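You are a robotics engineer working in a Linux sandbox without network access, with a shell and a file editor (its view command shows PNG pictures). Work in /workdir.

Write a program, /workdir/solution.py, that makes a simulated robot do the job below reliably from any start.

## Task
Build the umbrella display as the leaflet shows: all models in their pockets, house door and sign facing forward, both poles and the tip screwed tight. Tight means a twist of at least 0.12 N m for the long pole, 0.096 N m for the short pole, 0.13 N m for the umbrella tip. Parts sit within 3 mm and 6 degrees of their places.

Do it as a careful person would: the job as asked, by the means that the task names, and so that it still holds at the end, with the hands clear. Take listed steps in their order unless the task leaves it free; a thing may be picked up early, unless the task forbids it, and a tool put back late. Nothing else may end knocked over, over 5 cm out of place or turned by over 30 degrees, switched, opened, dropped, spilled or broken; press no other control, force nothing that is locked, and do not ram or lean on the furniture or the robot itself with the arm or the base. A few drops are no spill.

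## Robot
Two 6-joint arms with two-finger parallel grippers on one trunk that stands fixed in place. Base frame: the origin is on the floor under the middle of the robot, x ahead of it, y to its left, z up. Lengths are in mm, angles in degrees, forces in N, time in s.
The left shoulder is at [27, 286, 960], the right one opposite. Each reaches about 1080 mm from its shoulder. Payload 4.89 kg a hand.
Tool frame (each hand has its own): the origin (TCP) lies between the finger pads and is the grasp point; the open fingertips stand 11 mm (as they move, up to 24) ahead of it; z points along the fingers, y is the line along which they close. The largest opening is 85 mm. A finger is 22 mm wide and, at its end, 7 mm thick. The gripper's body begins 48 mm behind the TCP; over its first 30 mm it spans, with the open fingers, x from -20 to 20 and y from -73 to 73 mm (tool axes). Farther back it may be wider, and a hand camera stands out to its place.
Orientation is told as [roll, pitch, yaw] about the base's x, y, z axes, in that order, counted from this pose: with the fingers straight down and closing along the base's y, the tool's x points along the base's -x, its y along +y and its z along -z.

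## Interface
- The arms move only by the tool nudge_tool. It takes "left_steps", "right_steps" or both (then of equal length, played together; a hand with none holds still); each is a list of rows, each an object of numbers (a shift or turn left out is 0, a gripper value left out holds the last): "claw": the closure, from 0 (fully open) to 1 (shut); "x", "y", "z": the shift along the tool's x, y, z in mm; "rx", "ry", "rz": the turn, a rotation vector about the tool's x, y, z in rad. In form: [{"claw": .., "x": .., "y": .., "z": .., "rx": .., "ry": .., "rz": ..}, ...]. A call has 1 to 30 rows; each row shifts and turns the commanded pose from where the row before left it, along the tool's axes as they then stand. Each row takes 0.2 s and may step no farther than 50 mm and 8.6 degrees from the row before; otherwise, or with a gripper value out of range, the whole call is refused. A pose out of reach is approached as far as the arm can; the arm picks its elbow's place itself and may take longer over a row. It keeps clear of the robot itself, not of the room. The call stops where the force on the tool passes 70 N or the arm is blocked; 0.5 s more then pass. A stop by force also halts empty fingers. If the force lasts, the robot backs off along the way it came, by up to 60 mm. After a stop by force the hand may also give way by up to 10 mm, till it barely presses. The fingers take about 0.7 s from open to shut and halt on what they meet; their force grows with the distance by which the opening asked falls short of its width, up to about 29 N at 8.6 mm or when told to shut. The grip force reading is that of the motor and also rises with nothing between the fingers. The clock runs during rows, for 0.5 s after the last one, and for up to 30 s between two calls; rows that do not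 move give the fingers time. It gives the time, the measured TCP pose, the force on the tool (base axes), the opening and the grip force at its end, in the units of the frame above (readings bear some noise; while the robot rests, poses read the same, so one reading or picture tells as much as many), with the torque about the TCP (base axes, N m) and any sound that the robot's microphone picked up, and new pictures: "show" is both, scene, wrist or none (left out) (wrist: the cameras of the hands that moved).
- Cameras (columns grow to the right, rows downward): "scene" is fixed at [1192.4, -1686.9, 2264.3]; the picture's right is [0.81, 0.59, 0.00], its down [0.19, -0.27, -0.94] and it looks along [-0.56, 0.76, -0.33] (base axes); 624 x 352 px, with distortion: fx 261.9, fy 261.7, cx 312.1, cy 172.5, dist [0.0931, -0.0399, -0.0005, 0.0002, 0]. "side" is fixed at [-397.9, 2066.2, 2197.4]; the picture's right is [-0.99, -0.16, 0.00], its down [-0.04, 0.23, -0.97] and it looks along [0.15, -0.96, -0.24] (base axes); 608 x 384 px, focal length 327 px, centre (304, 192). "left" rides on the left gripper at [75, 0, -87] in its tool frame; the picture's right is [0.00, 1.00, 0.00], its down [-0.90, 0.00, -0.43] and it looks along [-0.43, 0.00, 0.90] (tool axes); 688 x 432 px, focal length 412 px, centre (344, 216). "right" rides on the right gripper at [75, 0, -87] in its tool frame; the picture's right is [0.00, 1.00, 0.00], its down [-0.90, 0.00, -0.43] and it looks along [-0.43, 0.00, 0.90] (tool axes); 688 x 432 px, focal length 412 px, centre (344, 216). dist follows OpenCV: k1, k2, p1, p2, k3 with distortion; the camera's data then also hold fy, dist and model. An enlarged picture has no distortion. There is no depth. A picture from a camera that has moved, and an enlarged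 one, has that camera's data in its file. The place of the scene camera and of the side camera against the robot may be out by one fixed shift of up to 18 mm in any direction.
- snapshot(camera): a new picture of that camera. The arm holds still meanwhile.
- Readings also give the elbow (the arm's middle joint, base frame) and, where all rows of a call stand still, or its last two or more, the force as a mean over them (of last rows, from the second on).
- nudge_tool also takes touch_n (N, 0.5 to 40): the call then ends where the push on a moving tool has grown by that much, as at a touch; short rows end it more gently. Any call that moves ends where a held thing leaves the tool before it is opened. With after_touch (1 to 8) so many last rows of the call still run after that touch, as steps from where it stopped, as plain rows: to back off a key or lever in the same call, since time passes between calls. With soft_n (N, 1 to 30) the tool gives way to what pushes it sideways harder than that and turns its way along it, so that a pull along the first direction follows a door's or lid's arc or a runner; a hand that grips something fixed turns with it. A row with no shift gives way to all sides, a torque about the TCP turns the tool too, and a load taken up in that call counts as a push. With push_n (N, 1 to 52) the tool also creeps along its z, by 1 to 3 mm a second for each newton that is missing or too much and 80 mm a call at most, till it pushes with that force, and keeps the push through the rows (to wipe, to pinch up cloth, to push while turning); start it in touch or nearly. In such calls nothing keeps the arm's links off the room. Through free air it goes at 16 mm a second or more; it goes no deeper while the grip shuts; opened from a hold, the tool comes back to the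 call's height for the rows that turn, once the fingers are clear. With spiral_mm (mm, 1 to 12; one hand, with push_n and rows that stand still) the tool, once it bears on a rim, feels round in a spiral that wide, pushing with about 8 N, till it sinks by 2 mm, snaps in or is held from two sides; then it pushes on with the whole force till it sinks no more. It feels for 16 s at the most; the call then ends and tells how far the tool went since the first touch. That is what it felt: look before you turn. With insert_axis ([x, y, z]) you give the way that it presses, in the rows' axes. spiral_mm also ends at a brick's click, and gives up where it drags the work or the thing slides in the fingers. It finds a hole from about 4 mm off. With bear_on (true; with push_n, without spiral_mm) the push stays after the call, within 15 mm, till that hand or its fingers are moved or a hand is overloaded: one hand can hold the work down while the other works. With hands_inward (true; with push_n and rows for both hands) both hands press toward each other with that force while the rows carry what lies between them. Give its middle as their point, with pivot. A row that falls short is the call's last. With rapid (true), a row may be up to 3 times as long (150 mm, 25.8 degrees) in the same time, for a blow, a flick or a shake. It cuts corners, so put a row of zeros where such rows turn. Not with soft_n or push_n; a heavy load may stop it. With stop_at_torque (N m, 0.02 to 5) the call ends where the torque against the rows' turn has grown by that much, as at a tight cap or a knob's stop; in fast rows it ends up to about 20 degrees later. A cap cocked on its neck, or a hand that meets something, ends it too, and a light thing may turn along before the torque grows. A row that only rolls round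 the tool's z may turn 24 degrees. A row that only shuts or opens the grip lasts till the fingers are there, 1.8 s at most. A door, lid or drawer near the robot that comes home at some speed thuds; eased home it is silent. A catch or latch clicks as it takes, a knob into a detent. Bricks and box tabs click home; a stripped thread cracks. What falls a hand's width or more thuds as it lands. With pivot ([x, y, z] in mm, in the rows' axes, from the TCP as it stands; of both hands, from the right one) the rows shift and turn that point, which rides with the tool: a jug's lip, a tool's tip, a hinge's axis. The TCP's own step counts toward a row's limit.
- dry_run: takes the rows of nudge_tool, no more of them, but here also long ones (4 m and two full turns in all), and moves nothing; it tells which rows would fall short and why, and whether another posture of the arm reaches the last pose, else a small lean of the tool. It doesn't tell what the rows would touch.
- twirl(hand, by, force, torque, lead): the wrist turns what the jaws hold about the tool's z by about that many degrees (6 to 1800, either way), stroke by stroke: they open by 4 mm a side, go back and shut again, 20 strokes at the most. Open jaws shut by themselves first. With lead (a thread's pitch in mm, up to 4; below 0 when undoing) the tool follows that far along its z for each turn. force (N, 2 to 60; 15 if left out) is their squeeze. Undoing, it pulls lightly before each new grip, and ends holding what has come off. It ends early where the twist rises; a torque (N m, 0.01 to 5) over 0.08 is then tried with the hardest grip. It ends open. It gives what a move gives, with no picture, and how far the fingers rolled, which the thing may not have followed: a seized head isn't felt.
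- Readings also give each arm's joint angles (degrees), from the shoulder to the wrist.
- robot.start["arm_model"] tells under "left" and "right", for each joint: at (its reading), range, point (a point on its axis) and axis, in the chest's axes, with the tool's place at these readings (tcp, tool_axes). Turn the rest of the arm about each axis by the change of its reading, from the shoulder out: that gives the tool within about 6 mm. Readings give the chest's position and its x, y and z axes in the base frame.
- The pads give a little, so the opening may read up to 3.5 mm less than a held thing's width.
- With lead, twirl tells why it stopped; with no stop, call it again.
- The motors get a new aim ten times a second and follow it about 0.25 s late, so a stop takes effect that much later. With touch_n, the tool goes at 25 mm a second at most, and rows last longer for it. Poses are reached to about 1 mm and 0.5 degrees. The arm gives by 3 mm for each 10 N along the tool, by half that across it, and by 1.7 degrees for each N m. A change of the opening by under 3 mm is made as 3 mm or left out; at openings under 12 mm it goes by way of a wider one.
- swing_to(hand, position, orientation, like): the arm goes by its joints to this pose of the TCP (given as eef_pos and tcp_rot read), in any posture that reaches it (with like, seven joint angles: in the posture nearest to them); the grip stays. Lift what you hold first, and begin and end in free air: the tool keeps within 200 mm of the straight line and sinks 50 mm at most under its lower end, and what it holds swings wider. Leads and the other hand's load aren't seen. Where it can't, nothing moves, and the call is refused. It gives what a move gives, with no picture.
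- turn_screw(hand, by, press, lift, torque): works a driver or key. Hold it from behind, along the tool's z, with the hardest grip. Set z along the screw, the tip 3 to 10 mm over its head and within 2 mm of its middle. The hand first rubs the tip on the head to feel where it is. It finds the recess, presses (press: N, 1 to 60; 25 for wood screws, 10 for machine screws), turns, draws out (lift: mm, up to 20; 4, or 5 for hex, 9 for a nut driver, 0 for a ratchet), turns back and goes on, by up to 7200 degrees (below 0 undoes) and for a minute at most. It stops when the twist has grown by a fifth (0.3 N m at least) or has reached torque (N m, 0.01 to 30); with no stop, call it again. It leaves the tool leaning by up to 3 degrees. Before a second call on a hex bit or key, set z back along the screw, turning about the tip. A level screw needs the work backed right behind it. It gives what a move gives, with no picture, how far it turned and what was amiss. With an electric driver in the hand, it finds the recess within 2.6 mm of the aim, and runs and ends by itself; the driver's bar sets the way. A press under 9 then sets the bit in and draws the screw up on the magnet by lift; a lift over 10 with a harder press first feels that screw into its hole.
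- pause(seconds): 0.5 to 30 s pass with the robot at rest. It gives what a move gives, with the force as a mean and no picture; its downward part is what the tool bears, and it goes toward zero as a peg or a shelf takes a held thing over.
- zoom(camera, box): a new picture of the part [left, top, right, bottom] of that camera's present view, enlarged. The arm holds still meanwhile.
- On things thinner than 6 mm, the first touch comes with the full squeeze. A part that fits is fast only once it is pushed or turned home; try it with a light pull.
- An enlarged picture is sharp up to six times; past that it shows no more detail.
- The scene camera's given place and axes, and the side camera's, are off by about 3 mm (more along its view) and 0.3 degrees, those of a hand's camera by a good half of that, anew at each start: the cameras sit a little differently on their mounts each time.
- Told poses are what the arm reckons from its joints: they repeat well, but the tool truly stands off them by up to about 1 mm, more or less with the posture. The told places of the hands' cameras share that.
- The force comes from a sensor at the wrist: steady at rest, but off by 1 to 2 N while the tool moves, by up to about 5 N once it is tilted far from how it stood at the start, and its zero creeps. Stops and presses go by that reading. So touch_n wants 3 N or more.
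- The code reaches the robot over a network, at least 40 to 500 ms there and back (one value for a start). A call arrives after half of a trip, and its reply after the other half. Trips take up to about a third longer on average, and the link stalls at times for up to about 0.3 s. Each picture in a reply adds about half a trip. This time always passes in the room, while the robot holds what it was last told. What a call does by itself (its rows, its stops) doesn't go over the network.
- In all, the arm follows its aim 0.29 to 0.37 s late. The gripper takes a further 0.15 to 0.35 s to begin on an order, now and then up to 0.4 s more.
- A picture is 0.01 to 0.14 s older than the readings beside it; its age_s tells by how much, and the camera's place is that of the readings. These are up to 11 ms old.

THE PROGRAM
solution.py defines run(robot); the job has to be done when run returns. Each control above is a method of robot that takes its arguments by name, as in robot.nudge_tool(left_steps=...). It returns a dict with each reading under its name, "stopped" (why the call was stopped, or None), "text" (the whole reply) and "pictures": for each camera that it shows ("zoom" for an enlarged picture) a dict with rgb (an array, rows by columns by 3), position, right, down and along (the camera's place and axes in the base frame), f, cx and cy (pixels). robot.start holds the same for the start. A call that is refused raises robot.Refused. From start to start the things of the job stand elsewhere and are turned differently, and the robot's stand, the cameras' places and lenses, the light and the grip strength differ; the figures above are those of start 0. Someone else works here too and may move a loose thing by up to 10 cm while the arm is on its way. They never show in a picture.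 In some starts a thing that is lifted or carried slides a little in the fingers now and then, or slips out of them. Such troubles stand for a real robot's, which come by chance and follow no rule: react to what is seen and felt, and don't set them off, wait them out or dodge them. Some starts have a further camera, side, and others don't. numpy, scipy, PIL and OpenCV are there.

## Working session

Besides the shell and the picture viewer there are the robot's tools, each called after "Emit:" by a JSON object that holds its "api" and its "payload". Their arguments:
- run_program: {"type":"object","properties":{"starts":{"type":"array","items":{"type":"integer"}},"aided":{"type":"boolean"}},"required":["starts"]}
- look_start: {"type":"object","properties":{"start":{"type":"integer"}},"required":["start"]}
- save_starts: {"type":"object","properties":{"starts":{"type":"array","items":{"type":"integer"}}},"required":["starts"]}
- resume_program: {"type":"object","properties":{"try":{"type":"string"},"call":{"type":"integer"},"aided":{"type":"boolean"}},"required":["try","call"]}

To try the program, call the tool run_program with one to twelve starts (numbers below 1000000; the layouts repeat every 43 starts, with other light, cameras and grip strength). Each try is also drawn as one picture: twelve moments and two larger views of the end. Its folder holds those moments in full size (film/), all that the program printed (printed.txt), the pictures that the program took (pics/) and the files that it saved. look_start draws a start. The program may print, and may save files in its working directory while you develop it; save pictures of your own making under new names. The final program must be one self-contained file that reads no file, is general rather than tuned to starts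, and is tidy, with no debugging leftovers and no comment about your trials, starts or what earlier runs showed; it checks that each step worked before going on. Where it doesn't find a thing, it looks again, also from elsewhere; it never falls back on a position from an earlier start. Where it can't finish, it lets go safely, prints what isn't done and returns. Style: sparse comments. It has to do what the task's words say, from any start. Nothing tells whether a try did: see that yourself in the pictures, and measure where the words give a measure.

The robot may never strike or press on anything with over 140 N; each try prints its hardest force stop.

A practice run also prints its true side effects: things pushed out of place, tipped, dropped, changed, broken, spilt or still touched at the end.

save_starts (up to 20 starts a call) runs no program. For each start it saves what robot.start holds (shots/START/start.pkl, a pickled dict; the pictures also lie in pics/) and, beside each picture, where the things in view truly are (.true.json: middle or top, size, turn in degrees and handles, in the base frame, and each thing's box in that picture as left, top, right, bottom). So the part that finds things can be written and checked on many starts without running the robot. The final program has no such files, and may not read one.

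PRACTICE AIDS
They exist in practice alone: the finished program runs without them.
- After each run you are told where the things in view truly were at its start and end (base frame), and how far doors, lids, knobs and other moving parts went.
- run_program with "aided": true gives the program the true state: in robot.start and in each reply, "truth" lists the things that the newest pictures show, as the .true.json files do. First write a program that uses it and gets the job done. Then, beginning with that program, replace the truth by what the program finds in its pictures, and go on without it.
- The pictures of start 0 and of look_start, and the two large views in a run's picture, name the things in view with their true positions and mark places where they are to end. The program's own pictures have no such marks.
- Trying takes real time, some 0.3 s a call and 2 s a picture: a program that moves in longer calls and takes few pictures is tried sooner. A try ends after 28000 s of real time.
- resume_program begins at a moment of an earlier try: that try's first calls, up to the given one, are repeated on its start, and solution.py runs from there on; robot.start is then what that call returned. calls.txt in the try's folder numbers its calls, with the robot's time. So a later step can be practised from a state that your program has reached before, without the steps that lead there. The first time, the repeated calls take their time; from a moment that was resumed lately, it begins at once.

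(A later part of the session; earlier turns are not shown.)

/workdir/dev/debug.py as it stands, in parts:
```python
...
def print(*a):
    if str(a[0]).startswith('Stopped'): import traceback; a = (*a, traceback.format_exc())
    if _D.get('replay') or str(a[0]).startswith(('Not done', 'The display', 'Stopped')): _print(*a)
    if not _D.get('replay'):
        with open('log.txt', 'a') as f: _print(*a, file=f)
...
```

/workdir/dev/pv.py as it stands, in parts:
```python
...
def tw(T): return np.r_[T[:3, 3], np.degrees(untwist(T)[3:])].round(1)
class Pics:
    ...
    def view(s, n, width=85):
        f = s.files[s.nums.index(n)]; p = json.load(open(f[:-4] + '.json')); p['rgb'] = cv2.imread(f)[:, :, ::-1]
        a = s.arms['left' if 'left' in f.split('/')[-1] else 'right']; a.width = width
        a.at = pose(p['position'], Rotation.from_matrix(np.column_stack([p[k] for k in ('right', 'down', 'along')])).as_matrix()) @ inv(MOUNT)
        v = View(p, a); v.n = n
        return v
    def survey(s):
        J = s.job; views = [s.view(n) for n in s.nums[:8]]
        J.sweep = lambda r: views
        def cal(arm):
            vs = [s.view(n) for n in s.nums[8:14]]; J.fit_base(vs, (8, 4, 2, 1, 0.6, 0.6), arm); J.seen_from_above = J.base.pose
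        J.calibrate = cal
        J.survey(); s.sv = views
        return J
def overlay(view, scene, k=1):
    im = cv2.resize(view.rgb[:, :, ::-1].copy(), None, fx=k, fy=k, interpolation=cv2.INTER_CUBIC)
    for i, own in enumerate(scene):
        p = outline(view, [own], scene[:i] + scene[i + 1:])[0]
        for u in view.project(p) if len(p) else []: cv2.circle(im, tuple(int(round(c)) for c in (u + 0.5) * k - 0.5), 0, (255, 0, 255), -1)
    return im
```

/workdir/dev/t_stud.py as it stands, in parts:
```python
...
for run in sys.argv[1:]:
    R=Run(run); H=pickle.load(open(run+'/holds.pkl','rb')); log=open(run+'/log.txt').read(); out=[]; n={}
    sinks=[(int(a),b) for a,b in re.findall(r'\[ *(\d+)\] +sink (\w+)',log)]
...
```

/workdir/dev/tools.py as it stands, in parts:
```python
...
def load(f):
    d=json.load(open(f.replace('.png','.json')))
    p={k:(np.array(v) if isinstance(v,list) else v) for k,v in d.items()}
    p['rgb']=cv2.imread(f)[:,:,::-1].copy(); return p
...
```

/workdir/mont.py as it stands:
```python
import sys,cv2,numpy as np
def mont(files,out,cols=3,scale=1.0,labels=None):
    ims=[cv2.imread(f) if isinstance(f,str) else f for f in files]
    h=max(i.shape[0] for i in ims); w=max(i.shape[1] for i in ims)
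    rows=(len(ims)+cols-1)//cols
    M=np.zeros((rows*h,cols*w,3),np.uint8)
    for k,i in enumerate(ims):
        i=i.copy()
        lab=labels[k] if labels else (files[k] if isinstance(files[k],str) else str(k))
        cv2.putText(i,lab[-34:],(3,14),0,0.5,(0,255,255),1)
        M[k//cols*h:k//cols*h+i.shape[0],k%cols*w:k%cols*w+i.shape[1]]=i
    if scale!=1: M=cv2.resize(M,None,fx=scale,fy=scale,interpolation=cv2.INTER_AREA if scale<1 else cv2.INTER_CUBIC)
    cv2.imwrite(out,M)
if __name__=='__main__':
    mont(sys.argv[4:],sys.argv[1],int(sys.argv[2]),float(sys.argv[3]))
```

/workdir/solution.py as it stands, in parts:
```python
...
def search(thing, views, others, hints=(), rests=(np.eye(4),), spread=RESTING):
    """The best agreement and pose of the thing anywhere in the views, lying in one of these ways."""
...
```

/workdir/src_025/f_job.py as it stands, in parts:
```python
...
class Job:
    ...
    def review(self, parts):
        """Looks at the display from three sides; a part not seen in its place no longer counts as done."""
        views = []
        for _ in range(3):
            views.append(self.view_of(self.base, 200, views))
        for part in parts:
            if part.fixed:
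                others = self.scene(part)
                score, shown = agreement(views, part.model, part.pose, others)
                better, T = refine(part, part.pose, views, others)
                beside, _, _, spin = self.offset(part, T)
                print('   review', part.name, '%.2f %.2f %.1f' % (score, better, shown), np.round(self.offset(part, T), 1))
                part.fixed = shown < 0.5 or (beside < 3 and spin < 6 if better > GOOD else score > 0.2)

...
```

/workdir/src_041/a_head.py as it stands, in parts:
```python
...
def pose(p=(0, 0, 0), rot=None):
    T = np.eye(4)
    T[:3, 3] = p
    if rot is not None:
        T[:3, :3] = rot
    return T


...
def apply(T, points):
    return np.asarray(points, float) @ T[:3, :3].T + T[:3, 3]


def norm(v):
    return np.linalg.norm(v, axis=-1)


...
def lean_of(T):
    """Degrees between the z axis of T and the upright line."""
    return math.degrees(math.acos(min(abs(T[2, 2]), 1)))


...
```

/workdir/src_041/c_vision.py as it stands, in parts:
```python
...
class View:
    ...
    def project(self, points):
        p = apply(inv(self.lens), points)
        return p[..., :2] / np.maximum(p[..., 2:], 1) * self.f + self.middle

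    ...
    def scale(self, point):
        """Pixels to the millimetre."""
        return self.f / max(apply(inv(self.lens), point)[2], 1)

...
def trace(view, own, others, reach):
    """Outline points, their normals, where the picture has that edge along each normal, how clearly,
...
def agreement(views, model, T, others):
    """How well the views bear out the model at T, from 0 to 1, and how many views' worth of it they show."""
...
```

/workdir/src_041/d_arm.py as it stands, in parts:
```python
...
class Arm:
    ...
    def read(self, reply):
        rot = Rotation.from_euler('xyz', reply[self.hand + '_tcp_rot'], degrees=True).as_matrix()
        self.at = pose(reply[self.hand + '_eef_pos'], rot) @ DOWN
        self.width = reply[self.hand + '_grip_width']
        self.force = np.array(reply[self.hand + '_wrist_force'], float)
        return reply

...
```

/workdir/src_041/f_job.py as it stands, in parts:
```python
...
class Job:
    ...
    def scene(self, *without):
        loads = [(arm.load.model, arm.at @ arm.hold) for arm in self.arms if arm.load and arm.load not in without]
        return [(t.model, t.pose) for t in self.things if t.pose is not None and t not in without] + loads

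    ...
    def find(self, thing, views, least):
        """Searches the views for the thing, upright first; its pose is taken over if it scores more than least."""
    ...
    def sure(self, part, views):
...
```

View /tmp/m1.png

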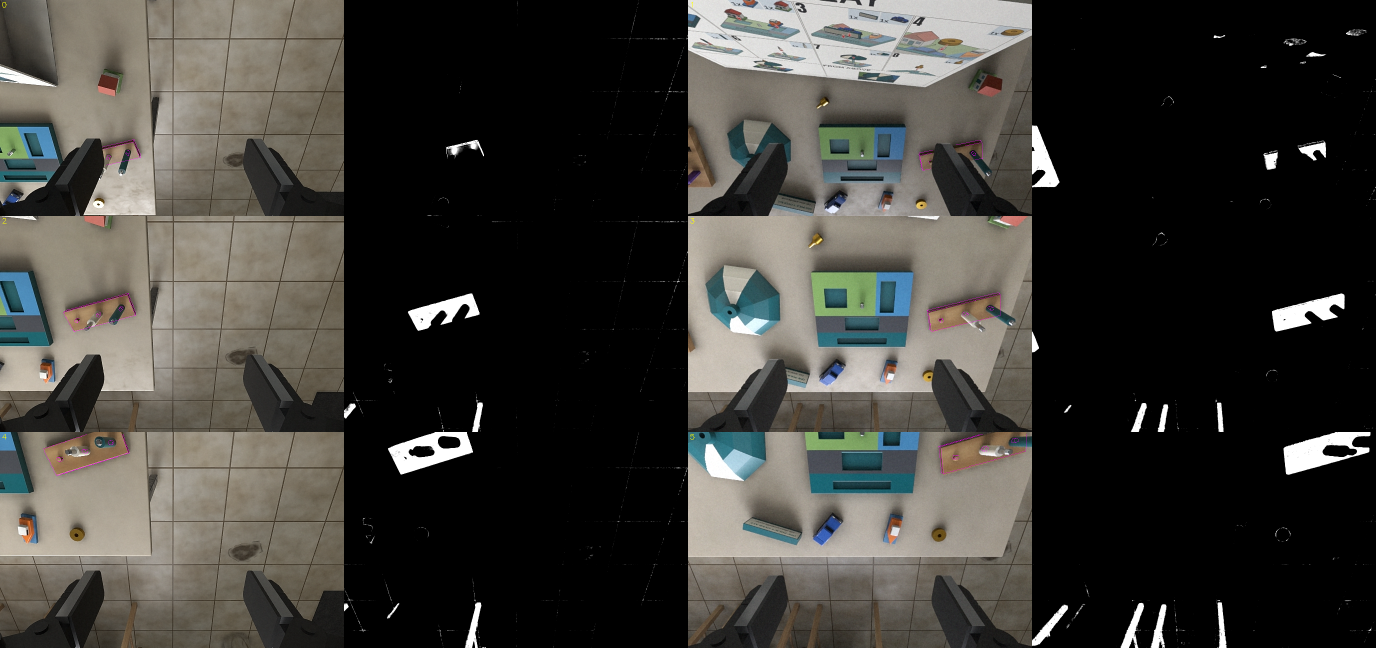

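```bash
cd /workdir; grep -h "survey" runs/0{3,4}*/log.txt | wc -l; grep "survey" runs/0{29,3,4}*/log.txt | grep -v "survey \[\]" | sed 's/runs\///;s/\/log.txt//' | cut -c1-260; cat > /tmp/t3.py <<'EOF'
import glob, pickle, numpy as np, math, json, collections
np.set_printoptions(precision=0, suppress=True, linewidth=200)
loc = collections.defaultdict(list)
for d in sorted(glob.glob('/workdir/shots/*')):
    ts = {}
    for f in glob.glob(d + '/**/*.true.json', recursive=True):
        j = json.load(open(f)); j = j if isinstance(j, list) else next(v for v in j.values() if isinstance(v, list))
        for t in j: ts[t['name']] = t
    if 'display base' not in ts: print(d, list(ts)); continue
    b = ts['display base']; c = np.array(b['centre']); a = math.radians(b['yaw'])
    R = np.array([[math.cos(a), math.sin(a)], [-math.sin(a), math.cos(a)]])
    for n, t in ts.items():
        if 'centre' in t: loc[n].append(np.r_[R @ (np.array(t['centre']) - c)[:2], t['centre'][2]])
for n, v in loc.items():
    v = np.array(v); print('%-22s' % n, len(v), v.min(0), v.max(0))
EOF
python /tmp/t3.py
```

```text
64
display house          32 [ -49. -206.  763.] [306. 265. 763.]
display boat           32 [  34. -189.  755.] [288. 155. 755.]
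display car            32 [ -48. -198.  755.] [287. 152. 755.]
display sign           32 [-314. -213.  760.] [ 35.  22. 760.]
foot ring              29 [-293. -233.  745.] [221. 160. 745.]
umbrella canopy        32 [-281. -119.  768.] [-217.  166.  768.]
long pole              31 [244. -32. 789.] [288. 165. 789.]
short pole             30 [197. -31. 788.] [236. 146. 788.]
umbrella tip           28 [-130. -212.  749.] [323. 169. 755.]
display base           32 [  0.   0. 759.] [  0.   0. 759.]
pole board             26 [197. -31. 753.] [236. 146. 753.]
memory stick           20 [-420.  -45.  773.] [-420.  -45.  773.]
antenna                16 [-420.   25.  778.] [-420.   25.  778.]
driving monitor        15 [-475.  -75.  768.] [-475.   55.  768.]
plug-in holder         14 [-453.  -10.  750.] [-453.  -10.  750.]
leaflet                5 [-91. 258. 873.] [ 69. 316. 873.]
```

```bash
cd /workdir; cat > /tmp/t4.py <<'EOF'
exec(open('/workdir/dev/pv.py').read())
ims = []
for run in ('044_start126', '044_start83', '043_start40', '044_start120'):
    P = Pics(run); J = P.survey(); ring, tip = J.umbrella[0], J.umbrella[-1]
    print(run, [(t.name, None if t.pose is None else (apply(t.pose, t.model.centre).round(), round(lean_of(t.pose)), round(agreement(P.sv, t.model, t.pose, J.scene(t))[0], 2))) for t in (ring, tip)], [t.name for t in J.kit if t.pose is None])
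    c = (ring if ring.pose is not None else tip).pose[:3, 3]
    for v in sorted(P.sv, key=lambda v: norm(v.project(c) - v.middle))[:3]:
        x, y = np.clip(v.project(c), 40, v.size - 40).astype(int); ims.append(overlay(v, J.scene(), 4)[(y-40)*4:(y+40)*4, (x-40)*4:(x+40)*4])
mont(ims, '/tmp/m1.png', 6, 0.7)
EOF
python /tmp/t4.py; cat runs/044_start120/printed.txt runs/044_start83/printed.txt runs/043_start40/printed.txt
```

```text
044_start126 [('foot ring', (array([595.,   1., 746.]), 0, np.float64(0.49))), ('tip', (array([589.,   2., 755.]), 0, np.float64(0.43)))] []
044_start83 [('foot ring', (array([594.,   0., 746.]), 0, np.float64(0.5))), ('tip', (array([588.,  -2., 756.]), 0, np.float64(0.38)))] []
043_start40 [('foot ring', (array([597.,  -2., 746.]), 0, np.float64(0.5))), ('tip', (array([591.,  -4., 756.]), 0, np.float64(0.53)))] []
044_start120 [('foot ring', (array([645., 132., 745.]), 0, np.float64(0.57))), ('tip', (array([ 929., -106.,  749.]), 90, np.float64(0.52)))] []
tip: the tip has moved
tip: no hand can take the tip
tip: no hand can take the tip
tip: no hand can take the tip
canopy: stopped in row 21 (left hand): the held thing left the tool; the commanded pose is now the measured one
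The display is built.
foot ring: the foot ring is not seen in the hand
tip: the tip can not be set down as it is held
The display is built.
boat: the boat has moved
The display is built.
```

View /tmp/m1.png

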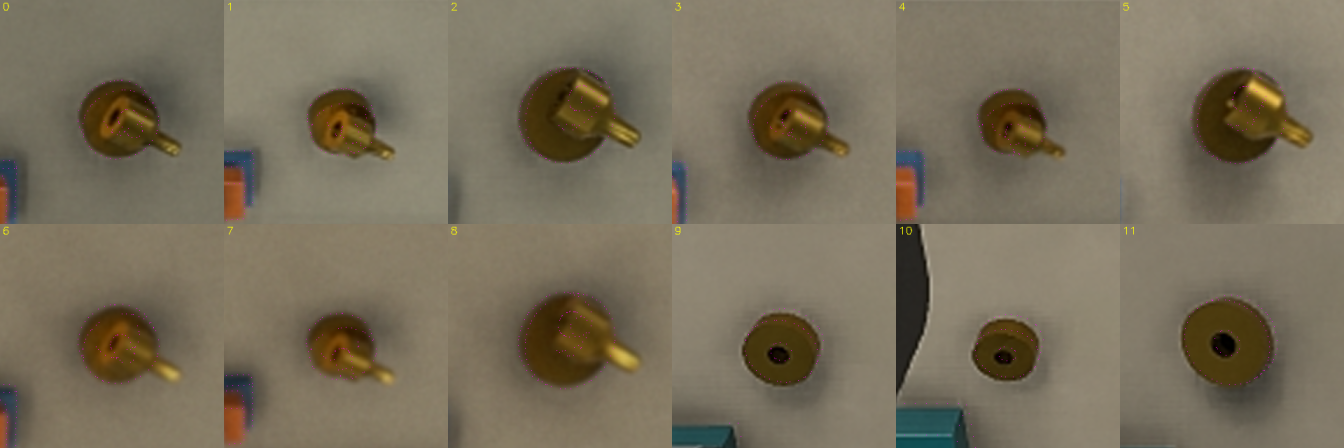

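```bash
cd /workdir; grep twirl runs/044_start120/calls.txt; wc -l runs/044_start120/calls.txt; P=runs/044_start120/pics; ls $P/*.png | wc -l; python mont.py /tmp/m1.png 7 0.29 $(ls $P/*.png | tail -77)
```

```text
275 655.1 s twirl
276 702.6 s twirl
332 879.3 s twirl
333 927.5 s twirl
542 1446.7 s twirl
543 1491.8 s twirl
558 runs/044_start120/calls.txt
160
```

View /tmp/m1.png

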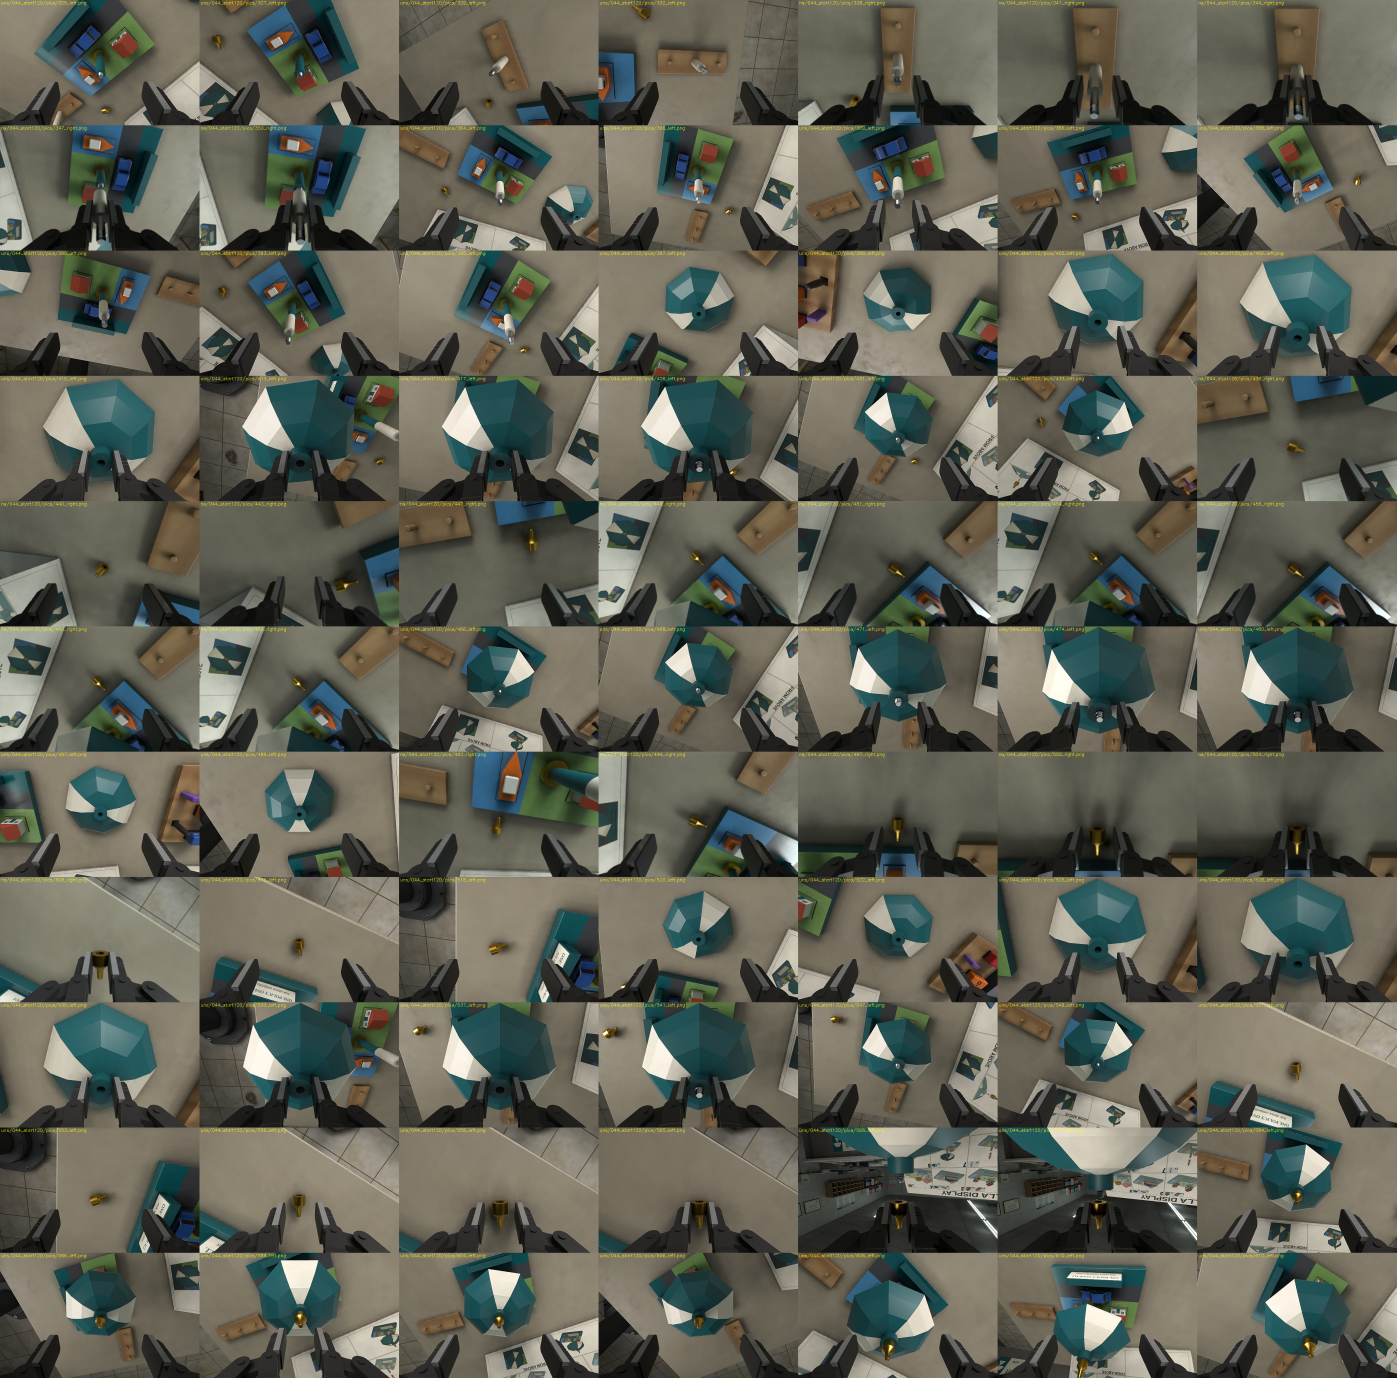

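```bash
cd /workdir; cat > /tmp/t5.py <<'EOF'
exec(open('/workdir/dev/pv.py').read())
def sides(view, model, T, others):
    points, normals, target, clear, distinct = trace(view, [(model, T)], others, 1.2)
    centre = apply(T, model.centre); px = view.project(points)
    near = abs(target - (px * normals).sum(1)) < 0.7 + 0.5 * view.scale(centre)
    found = near & (clear > np.where(distinct, 0.12, 0.3))
    a = view.project(centre + T[:3, 2] * 10) - view.project(centre); a /= norm(a); n = np.array([-a[1], a[0]])
    s = (px - view.project(centre)) @ n; long = abs(normals @ n) > 0.8
    return [round(float(found[long & (s * k > 0)].mean()), 2) if (long & (s * k > 0)).any() else None for k in (1, -1)]
P = Pics('044_start209'); J = P.survey(); p = J.umbrella[2]; J.current = p
ims = []
for pair in ((403, 405), (410, 412), (414, 416), (425, 427), (430, 432), (434, 436), (442, 444), (452, 454), (463, 465), (474, 476), (484, 486), (495, 497)):
    vs = [P.view(n) for n in pair]; p.pose = None
    s1 = J.find(p, vs[:1], 0.2); s = J.find(p, vs, 0.2)
    if p.pose is None: print(pair, 'none'); continue
    print(pair, '%.2f %.2f' % (s1, s), tw(p.pose)[:3], round(lean_of(p.pose)), J.sure(p, vs), [(round(agreement([v], p.model, p.pose, J.scene(p))[0], 2), sides(v, p.model, p.pose, J.scene(p))) for v in vs], flush=True)
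    v = vs[1]; x, y = np.clip(v.project(apply(p.pose, p.model.centre)), 90, v.size - 90).astype(int); ims.append(overlay(v, [(p.model, p.pose)], 2)[(y-90)*2:(y+90)*2, (x-90)*2:(x+90)*2])
mont(ims, '/tmp/m1.png', 4, 0.9)
EOF
python /tmp/t5.py; grep -h -A14 "== short pole" runs/04[01]*/log.txt runs/037*/log.txt | grep "find[12]" | awk '{for(i=1;i<=NF;i++) if($i ~ /^find/) print $i, $(i+1)}' | sort | awk '{a[$1]=a[$1]" "$2} END{for(k in a) print k, a[k]}'
```

```text
(403, 405) 0.55 0.66 [1106.6 -424.8  748.1] 88 False [(np.float64(0.0), [None, None]), (np.float64(0.66), [0.64, 0.83])]
(410, 412) 0.46 0.44 [ 978.2 -368.   748. ] 90 True [(np.float64(0.46), [0.2, 0.67]), (np.float64(0.42), [0.13, 0.77])]
(414, 416) 0.72 0.53 [ 976.4 -440.7  747.3] 90 True [(np.float64(0.51), [1.0, 0.11]), (np.float64(0.54), [0.68, 0.62])]
(425, 427) 0.46 0.48 [ 977.7 -381.6  747.6] 89 True [(np.float64(0.5), [0.79, 0.24]), (np.float64(0.46), [0.75, 0.17])]
(430, 432) 0.50 0.45 [ 978.4 -389.8  739.7] 1 False [(np.float64(0.55), [0.3, 0.71]), (np.float64(0.31), [0.31, 0.1])]
(434, 436) 0.52 0.50 [ 977.2 -414.4  751.3] 88 False [(np.float64(0.5), [0.75, 0.15]), (np.float64(0.49), [0.98, 0.1])]
(442, 444) 0.53 0.49 [ 978.5 -543.   746.6] 88 True [(np.float64(0.51), [0.3, 0.76]), (np.float64(0.47), [0.3, 0.79])]
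(452, 454) 0.47 0.46 [ 978.2 -507.3  748. ] 90 True [(np.float64(0.47), [0.22, 0.86]), (np.float64(0.46), [0.2, 0.8])]
(463, 465) 0.49 0.49 [ 977.8 -380.5  748. ] 90 True [(np.float64(0.34), [0.25, 0.6]), (np.float64(0.61), [0.48, 0.76])]
(474, 476) 0.39 0.43 [ 978.4 -286.9  746.2] 89 False [(np.float64(0.39), [0.38, 0.75]), (np.float64(0.48), [0.27, 0.87])]
(484, 486) 0.48 0.44 [ 978.8 -233.8  748.1] 90 True [(np.float64(0.5), [0.91, 0.28]), (np.float64(0.37), [0.78, 0.12])]
(495, 497) 0.68 0.50 [ 975.9 -213.7  761.9] 75 False [(np.float64(0.7), [0.68, 0.73]), (np.float64(0.28), [0.23, 0.36])]
find1  0.86 0.87 0.87 0.89 0.90 0.90 0.90 0.90 0.90 0.90 0.90 0.91 0.91 0.91 0.92 0.93 0.93 0.93 0.93 0.93 0.93 0.93 0.93 0.93 0.93 0.94 0.94 0.94 0.94 0.94 0.94 0.94 0.94 0.94 0.94 0.94 0.95 0.95 0.95 0.95 0.95 0.95 0.95 0.95 0.95 0.95 0.95 0.95 0.95 0.95 0.95 0.95 0.95 0.95 0.95 0.95 0.95 0.95 0.95 0.95 0.95 0.96 0.96 0.96 0.96 0.96 0.96 0.96 0.96 0.96 0.96 0.96 0.96 0.96 0.96 0.96 0.96 0.96 0.96 0.96 0.96 0.96 0.96 0.96 0.96 0.96 0.96 0.96 0.96 0.96 0.96 0.96 0.96 0.97 0.97 0.97 0.97 0.97 0.97 0.97 0.97 0.97 0.97 0.97 0.97 0.97 0.97 0.97 0.97 0.97 0.97 0.97 0.97 0.97 0.97 0.97 0.97 0.97 0.97 0.97 0.97 0.97 0.97 0.97 0.97 0.97 0.98 0.98 0.98 0.98 0.98 0.98 0.98 0.98 0.98 0.98 0.98 0.98 0.98 0.98 0.98 0.98 0.98 0.98 0.98 0.99 0.99 0.99 0.99 0.99 0.99 0.99
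find2  0.71 0.81 0.82 0.83 0.84 0.85 0.86 0.86 0.87 0.87 0.87 0.87 0.88 0.89 0.89 0.89 0.90 0.90 0.90 0.90 0.90 0.90 0.90 0.91 0.91 0.91 0.91 0.92 0.92 0.92 0.92 0.92 0.92 0.92 0.92 0.92 0.92 0.93 0.93 0.93 0.93 0.93 0.93 0.93 0.93 0.93 0.93 0.94 0.94 0.94 0.94 0.94 0.94 0.94 0.94 0.94 0.94 0.94 0.94 0.94 0.94 0.94 0.94 0.95 0.95 0.95 0.95 0.95 0.95 0.95 0.95 0.95 0.95 0.95 0.95 0.95 0.95 0.95 0.95 0.95 0.95 0.95 0.95 0.95 0.95 0.95 0.95 0.96 0.96 0.96 0.96 0.96 0.96 0.96 0.96 0.96 0.96 0.96 0.96 0.96 0.96 0.96 0.96 0.96 0.96 0.96 0.96 0.96 0.96 0.96 0.97 0.97 0.97 0.97 0.97 0.97 0.97 0.97 0.97 0.97 0.97 0.97 0.97 0.97 0.97 0.97 0.97 0.98 0.98
```

View /tmp/m1.png

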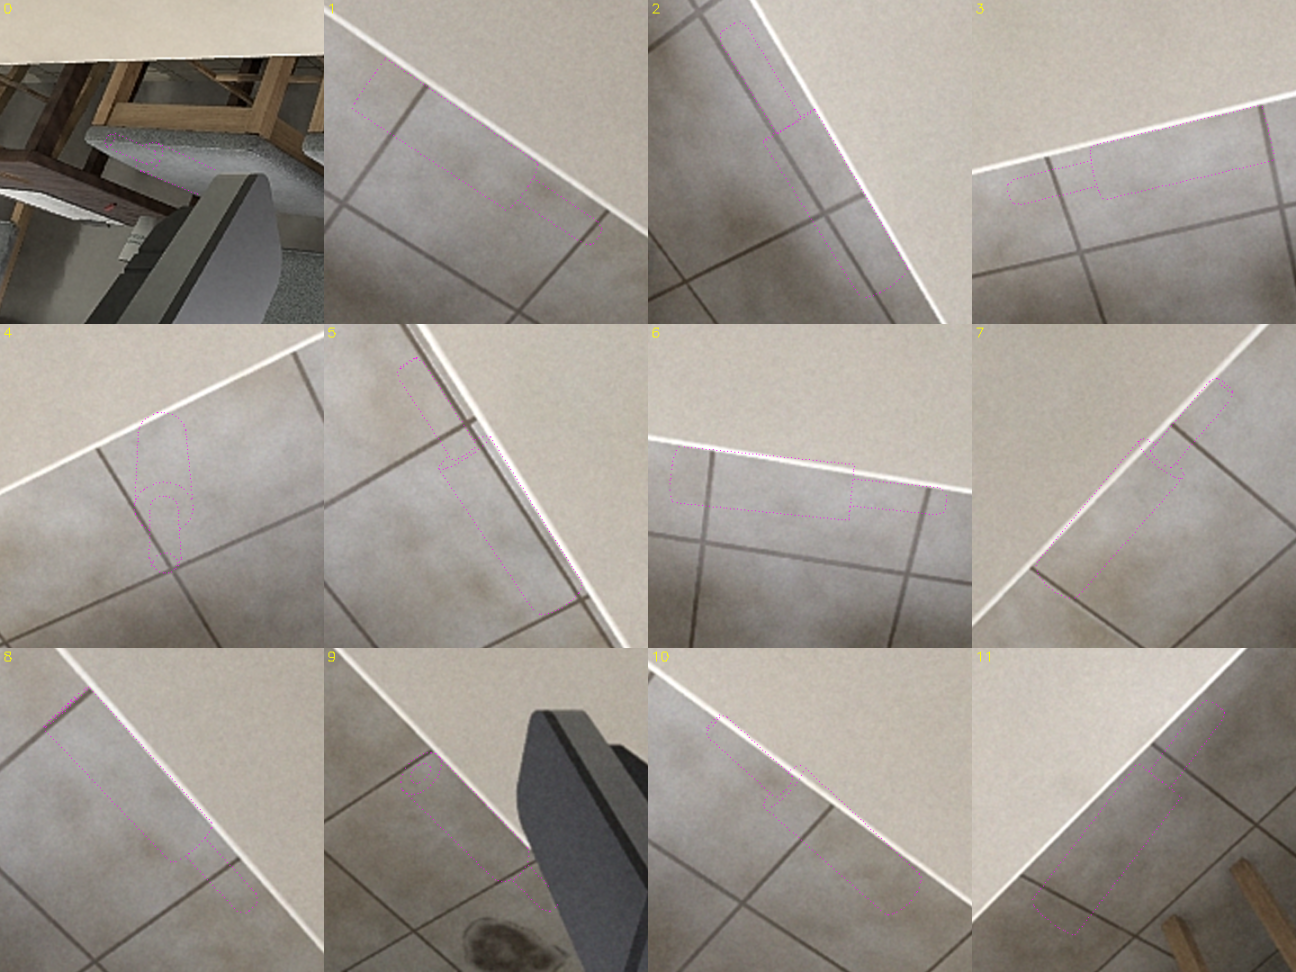

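```bash
cd /workdir; md5sum solution.py; diff -rq src src_041; cat dev/ed.py
python - <<'EOF'
import glob, re
rows = []
for f in sorted(glob.glob('/workdir/runs/0[234]*/log.txt')):
    cur = None
    for l in open(f):
        m = re.search(r'== (.*)', l)
        if m: cur = m[1].strip()
        m = re.search(r'find(\d+) ([\d.]+) .*err \[([^\]]*)\] yaw \S+ tilt (\d+)/(\S+)', l)
        if m and cur == 'short pole' and (int(m[4]) > 20 or int(m[1]) > 2 or float(m[2]) < 0.75):
            rows.append((f.split('/')[-2], m[1], m[2], m[3], m[4], m[5]))
for r in rows: print(*r)
EOF
```

```text
2f52456643437ba4768bdf4d1464c284  solution.py
def sub(path, old, new):
    s=open('/workdir/src/'+path).read(); assert s.count(old)==1, (s.count(old), path, old[:70]); open('/workdir/src/'+path,'w').write(s.replace(old,new))
def cut(path, a, b, new):
    s=open('/workdir/src/'+path).read(); assert s.count(a)==1,(s.count(a),a); i=s.index(a); j=s.index(b,i+1) if b else len(s); open('/workdir/src/'+path,'w').write(s[:i]+new+s[j:])
022_start17 1 0.44 163.5 783.5 -39.9 90 0
022_start17 2 0.42 163.5 783.5 -39.9 90 0
022_start17 1 0.47 170.3 673.7  -9.4 0 0
022_start17 1 0.77 153.7 709.4 -39.9 90 0
022_start17 1 0.72 123.4 758.1 -40.1 90 0
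022_start17 1 0.55 154.  775.6 -39.9 90 0
022_start17 1 0.50 275.1 790.6 -40.  90 0
022_start17 1 0.36 360.  642.4 -39.9 90 0
022_start17 1 0.53 445.5 856.  -39.5 90 0
022_start17 8 0.67 -0.6 -1.7  1.5 0 0
027_start86 1 0.24 245.4 297.   50.5 0 90
027_start86 1 0.31 245.4 297.   50.5 0 90
027_start86 1 0.73  10.4 -24.2   0.  90 90
027_start86 1 0.70  14.1 -23.    0.1 90 90
027_start86 2 0.74  14.6 -22.8   1.3 90 90
027_start87 1 0.58  1.6 -3.3  0.1 90 90
027_start87 1 0.89  2.5 -0.2 -2.  78 90
027_start87 2 0.63  2.4 -0.3 -1.5 78 90
027_start87 1 0.85  2.  -2.4 -2.1 90 90
027_start87 2 0.94 -0.1 -1.2  1.2 90 90
027_start88 1 0.39 -80.9 178.1   0.1 90 90
027_start88 1 0.52 -210.3  175.9   50.5 0 90
027_start88 1 0.12 -210.3  175.9   50.5 0 90
027_start88 1 0.45 -149.9   83.7  136.2 0 90
027_start88 1 0.42  86.1 361.2   0.  90 90
027_start88 1 0.26  86.1 361.2   0.  90 90
027_start88 1 0.25  86.1 361.2   0.  90 90
027_start88 1 0.36  45.2 153.3   0.1 90 90
027_start88 8 0.69 -0.7 -1.7  0.9 90 90
027_start88 1 0.86 -0.4 -2.2  1.  90 90
027_start88 2 0.83 -0.4 -2.   0.6 90 90
027_start88 1 0.75 -0.5 -1.7  0.7 90 90
027_start88 2 0.59  1.8 -0.5 -0.1 90 90
027_start88 1 0.68  1.  -0.9  0.  90 90
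027_start88 2 0.59 -0.6  0.6  2.  87 90
027_start88 1 0.65 -1.2  0.2  1.8 87 90
027_start88 2 0.71 19.8 17.6  1.2 88 90
027_start88 1 0.70 19.3 17.   1.4 90 90
027_start88 2 0.70 19.7 17.3  1.4 89 90
027_start88 1 0.67 20.  17.3  1.6 90 90
027_start88 2 0.72 19.8 17.2  1.6 89 90
027_start88 1 0.72 19.1 17.2  1.8 90 90
027_start88 2 0.72 19.9 17.4  1.2 90 90
027_start88 1 0.71 19.8 17.5  1.3 90 90
027_start88 2 0.72 19.9 17.1  0.9 90 90
027_start88 1 0.74 19.6 17.4  1.2 90 90
027_start88 2 0.74 19.8 17.5  1.2 90 90
027_start88 1 0.73 19.8 17.4  1.2 90 90
027_start88 2 0.70 19.8 17.   0.8 90 90
027_start88 1 0.72 20.2 17.3  1.  90 90
027_start88 2 0.70 19.9 17.1  1.2 89 90
027_start88 1 0.78 -0.7 -0.7  0.2 90 90
027_start88 2 0.74 -0.8 -1.1  2.2 88 90
027_start88 1 0.61 -1.  -1.2  2.2 90 90
027_start88 2 0.56  0.2 -0.4 -0.  89 90
027_start88 1 0.66 -0.4 -1.4  0.  90 90
027_start88 2 0.64 20.1 17.6  1.2 90 90
027_start88 1 0.72 22.  17.8 -0.6 78 90
027_start88 2 0.65 19.9 16.6  0.4 90 90
027_start90 1 0.25 -172.8  -54.6   50.5 0 90
027_start90 1 0.45 -0.9 10.5  0.1 90 90
027_start90 1 0.77 -0.1 -2.1  0.1 90 90
027_start90 2 0.83 -0.5  0.5 -0.5 90 90
027_start90 1 0.76 -0.1  0.6 -0.5 90 90
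027_start90 2 0.73 -0.6  0.3  0.5 90 90
027_start90 1 0.77 -0.7  0.6  0.7 90 90
027_start90 2 0.76 -0.6  0.4  0.3 90 90
027_start90 1 0.71 -0.7  0.3  0.3 90 90
027_start90 2 0.75 -0.7  0.3  0.4 90 90
027_start90 1 0.82 -0.8  0.2  0.4 90 90
027_start90 2 0.86 -0.8  0.2  0.3 90 90
027_start90 1 0.91 -0.1  0.5  0.7 88 90
027_start90 2 0.92 0.2 0.4 0.2 90 90
027_start93 1 0.55   9.1 -22.7 -24.5 0 0
027_start93 1 0.47  -8.3  -7.5 -24.4 0 0
027_start93 2 0.30  -8.3  -7.5 -24.4 0 0
027_start93 1 0.44   2.   19.2 -24.4 0 0
027_start93 2 0.35   2.   19.2 -24.4 0 0
027_start93 1 0.65   6.6   1.  -22.1 2 0
027_start93 2 0.36   6.6   1.  -22.1 2 0
027_start93 1 0.36  12.5 -25.1 -24.5 0 0
027_start93 2 0.26  12.5 -25.1 -24.5 0 0
027_start93 1 0.46 -13.8   0.1 -24.5 0 0
027_start93 2 0.21 -13.8   0.1 -24.5 0 0
027_start93 1 0.49   1.3   9.9 -21.6 11 0
027_start93 2 0.39   1.3   9.9 -21.6 11 0
027_start93 1 0.57  30.5   9.3 -54.9 90 0
027_start93 8 0.46 -298.8  347.5  -74.4 90 0
027_start93 1 0.41 -294.8  347.4  -74.4 90 0
027_start93 2 0.37 -294.8  347.4  -74.4 90 0
027_start93 1 0.29 -294.8  347.4  -74.4 90 0
027_start93 2 0.27 -294.8  347.4  -74.4 90 0
027_start93 1 0.20 -294.8  347.4  -74.4 90 0
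027_start93 2 0.42 -294.8  347.4  -74.4 90 0
027_start93 1 0.84 -286.6  510.1  -75.2 89 0
027_start93 1 0.39 -165.   488.5  -74.9 90 0
027_start93 1 0.36 -157.3  488.   -74.2 89 0
027_start93 2 0.40 -157.3  488.   -74.2 89 0
027_start93 1 0.41 -155.   487.4  -74.2 90 0
027_start93 2 0.38 -155.   487.4  -74.2 90 0
027_start93 1 0.41 -157.1  487.6  -74.2 90 0
027_start93 6 0.66   8.1   7.8 -24.5 0 0
027_start93 1 0.39  -3.1   8.8 -24.5 0 0
027_start93 2 0.28  -3.1   8.8 -24.5 0 0
027_start93 1 0.55 -10.5 -11.5 -24.4 0 0
027_start93 2 0.21 -10.5 -11.5 -24.4 0 0
027_start93 1 0.66  13.4 -10.4 -20.7 14 0
027_start93 2 0.42  13.4 -10.4 -20.7 14 0
027_start93 1 0.45  20.2  22.2 -54.9 90 0
027_start93 2 0.39  20.2  22.2 -54.9 90 0
027_start93 1 0.37 -15.6   8.4 -24.4 0 0
027_start93 2 0.28 -15.6   8.4 -24.4 0 0
027_start93 1 0.63  -8.5 -12.8 -20.4 11 0
027_start93 2 0.26  -8.5 -12.8 -20.4 11 0
027_start93 1 0.62  12.5 -10.  -20.7 13 0
027_start93 2 0.41  12.5 -10.  -20.7 13 0
027_start93 1 0.32  12.5 -10.  -20.7 13 0
027_start93 6 0.65   2.5 -23.7 -24.8 3 0
027_start93 1 0.46 -10.3  -9.4 -24.4 0 0
027_start93 2 0.31 -10.3  -9.4 -24.4 0 0
027_start93 1 0.38  -5.3  39.5 -54.9 90 0
027_start93 2 0.23  -5.3  39.5 -54.9 90 0
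027_start93 1 0.56  15.2  -4.1 -24.5 0 0
027_start93 2 0.29  15.2  -4.1 -24.5 0 0
027_start93 1 0.58  -0.5 -15.5 -22.9 7 0
027_start93 2 0.31  -0.5 -15.5 -22.9 7 0
027_start93 1 0.44 -10.8   1.8 -24.5 0 0
027_start93 2 0.26 -10.8   1.8 -24.5 0 0
027_start93 1 0.34 -10.8   1.8 -24.5 0 0
027_start93 2 0.38 -10.8   1.8 -24.5 0 0
027_start93 1 0.58   7.1  -1.5 -21.6 2 0
027_start93 2 0.49   0.7  -0.6 -17.9 2 0
027_start95 1 0.67 234.3 133.5   0.2 90 90
027_start95 1 0.53 233.8 136.5   0.2 90 90
027_start95 2 0.41 233.8 136.5   0.2 90 90
027_start95 1 0.34 233.8 136.5   0.2 90 90
027_start95 2 0.42 233.8 136.5   0.2 90 90
027_start95 1 0.34 233.8 136.5   0.2 90 90
027_start95 2 0.54  169.9 -205.4   -0.3 89 90
027_start95 1 0.55  169.7 -205.5   -0.3 90 90
027_start95 1 0.47  202.7 -410.9    0.1 90 90
027_start95 1 0.50  366.3 -388.6    0.2 90 90
027_start95 1 0.27  366.3 -388.6    0.2 90 90
027_start95 8 0.87  0.9 -2.2  1.3 90 90
027_start95 1 0.97 -1.   0.1  1.7 90 90
027_start95 2 0.93 -0.5  0.2  0.6 90 90
028_start88 1 0.62  1.7 16.2 25.8 36 90
028_start88 2 0.60 -0.3 -0.5  1.  90 90
028_start88 1 0.74 20.9 17.4  0.5 85 90
028_start88 2 0.67  1.  -1.1 -0.8 85 90
028_start88 1 0.90  0.2 -0.2  0.3 90 90
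028_start88 2 0.82 -0.2 -0.6  0.8 89 90
028_start88 1 0.97 -0.5  0.5  0.6 90 90
028_start88 2 0.83 -0.6  0.5  0.5 90 90
030_start100 1 0.63 -9.1  8.   9.6 55 110
030_start100 1 0.43 -9.2  7.   9.6 55 110
030_start100 2 0.37 -9.2  7.   9.6 55 110
030_start100 1 0.90  0.4 -0.   0.3 71 110
030_start100 1 0.91 -0.4 -0.1  0.5 71 110
030_start100 2 0.94 -0.1 -0.4  0.7 70 110
030_start100 1 0.81 0.3 0.6 0.3 90 90
030_start100 2 0.86 0.6 0.3 1.2 90 90
030_start103 1 0.79  0.2 -0.7 -0.3 79 72
030_start103 2 0.85 -0.2 -0.4  0.7 72 72
030_start103 1 0.88 -0.3 -0.8  1.2 72 72
030_start103 2 0.88 -0.2 -0.4  0.9 73 72
030_start103 1 0.89  0.1 -0.5  1.3 73 72
030_start103 2 0.87 -0.  -0.2  0.8 73 72
030_start103 1 0.88 -0.1 -0.2  1.2 73 72
030_start103 2 0.89 -0.1 -0.   0.8 73 72
030_start103 1 0.81  -4.5 -26.6   0.8 90 90
030_start103 2 0.74 -0.1 -0.1  0.8 90 90
030_start103 1 0.87 -0.2 -0.5  0.9 90 90
030_start103 2 0.84  0.3 -0.4  2.  90 90
030_start104 1 0.87  4.8 -0.3 -7.8 85 68
030_start104 2 0.63  0.  -2.2 -0.  68 68
030_start104 1 0.35 -21.6 -19.1  51.  40 90
030_start104 2 0.79 -0.3 -0.3  0.9 89 90
030_start104 1 0.81 -0.4  0.4 -0.  90 90
030_start104 2 0.82 -0.6  0.3  1.1 90 90
030_start105 1 0.75  0.8 -1.6  0.4 90 90
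030_start105 1 0.86  0.6 -1.1  0.3 90 90
030_start105 2 0.83  0.2 -1.2  1.  90 90
030_start108 1 0.50  -9.  -19.5  16.5 39 73
030_start108 2 0.37  -9.  -19.5  16.5 39 73
030_start108 1 0.53  -1.  -18.6  19.1 27 73
030_start108 2 0.90 -0.   0.3  0.6 74 73
030_start108 1 0.75 -23.2  12.9   0.3 90 90
030_start108 2 0.80 -0.2 -0.4  1.  90 90
030_start109 1 0.90  1.5  1.2 -0.3 90 90
030_start109 1 0.78 0.5 0.5 0.  90 90
030_start109 2 0.82 -0.3  0.5  2.6 88 90
030_start109 1 0.89 -0.2 -0.6  0.1 90 90
030_start109 2 0.87 -0.4 -0.3  1.  90 90
030_start99 1 0.82 -0.3 -0.9  0.4 90 90
030_start99 1 0.84 -0.1  0.2  0.4 90 90
030_start99 2 0.87 0.1 0.2 0.1 90 90
030_start99 1 0.86 -0.1 -0.4  0.4 90 90
030_start99 2 0.83  0.1 -0.6 -0.1 90 90
```

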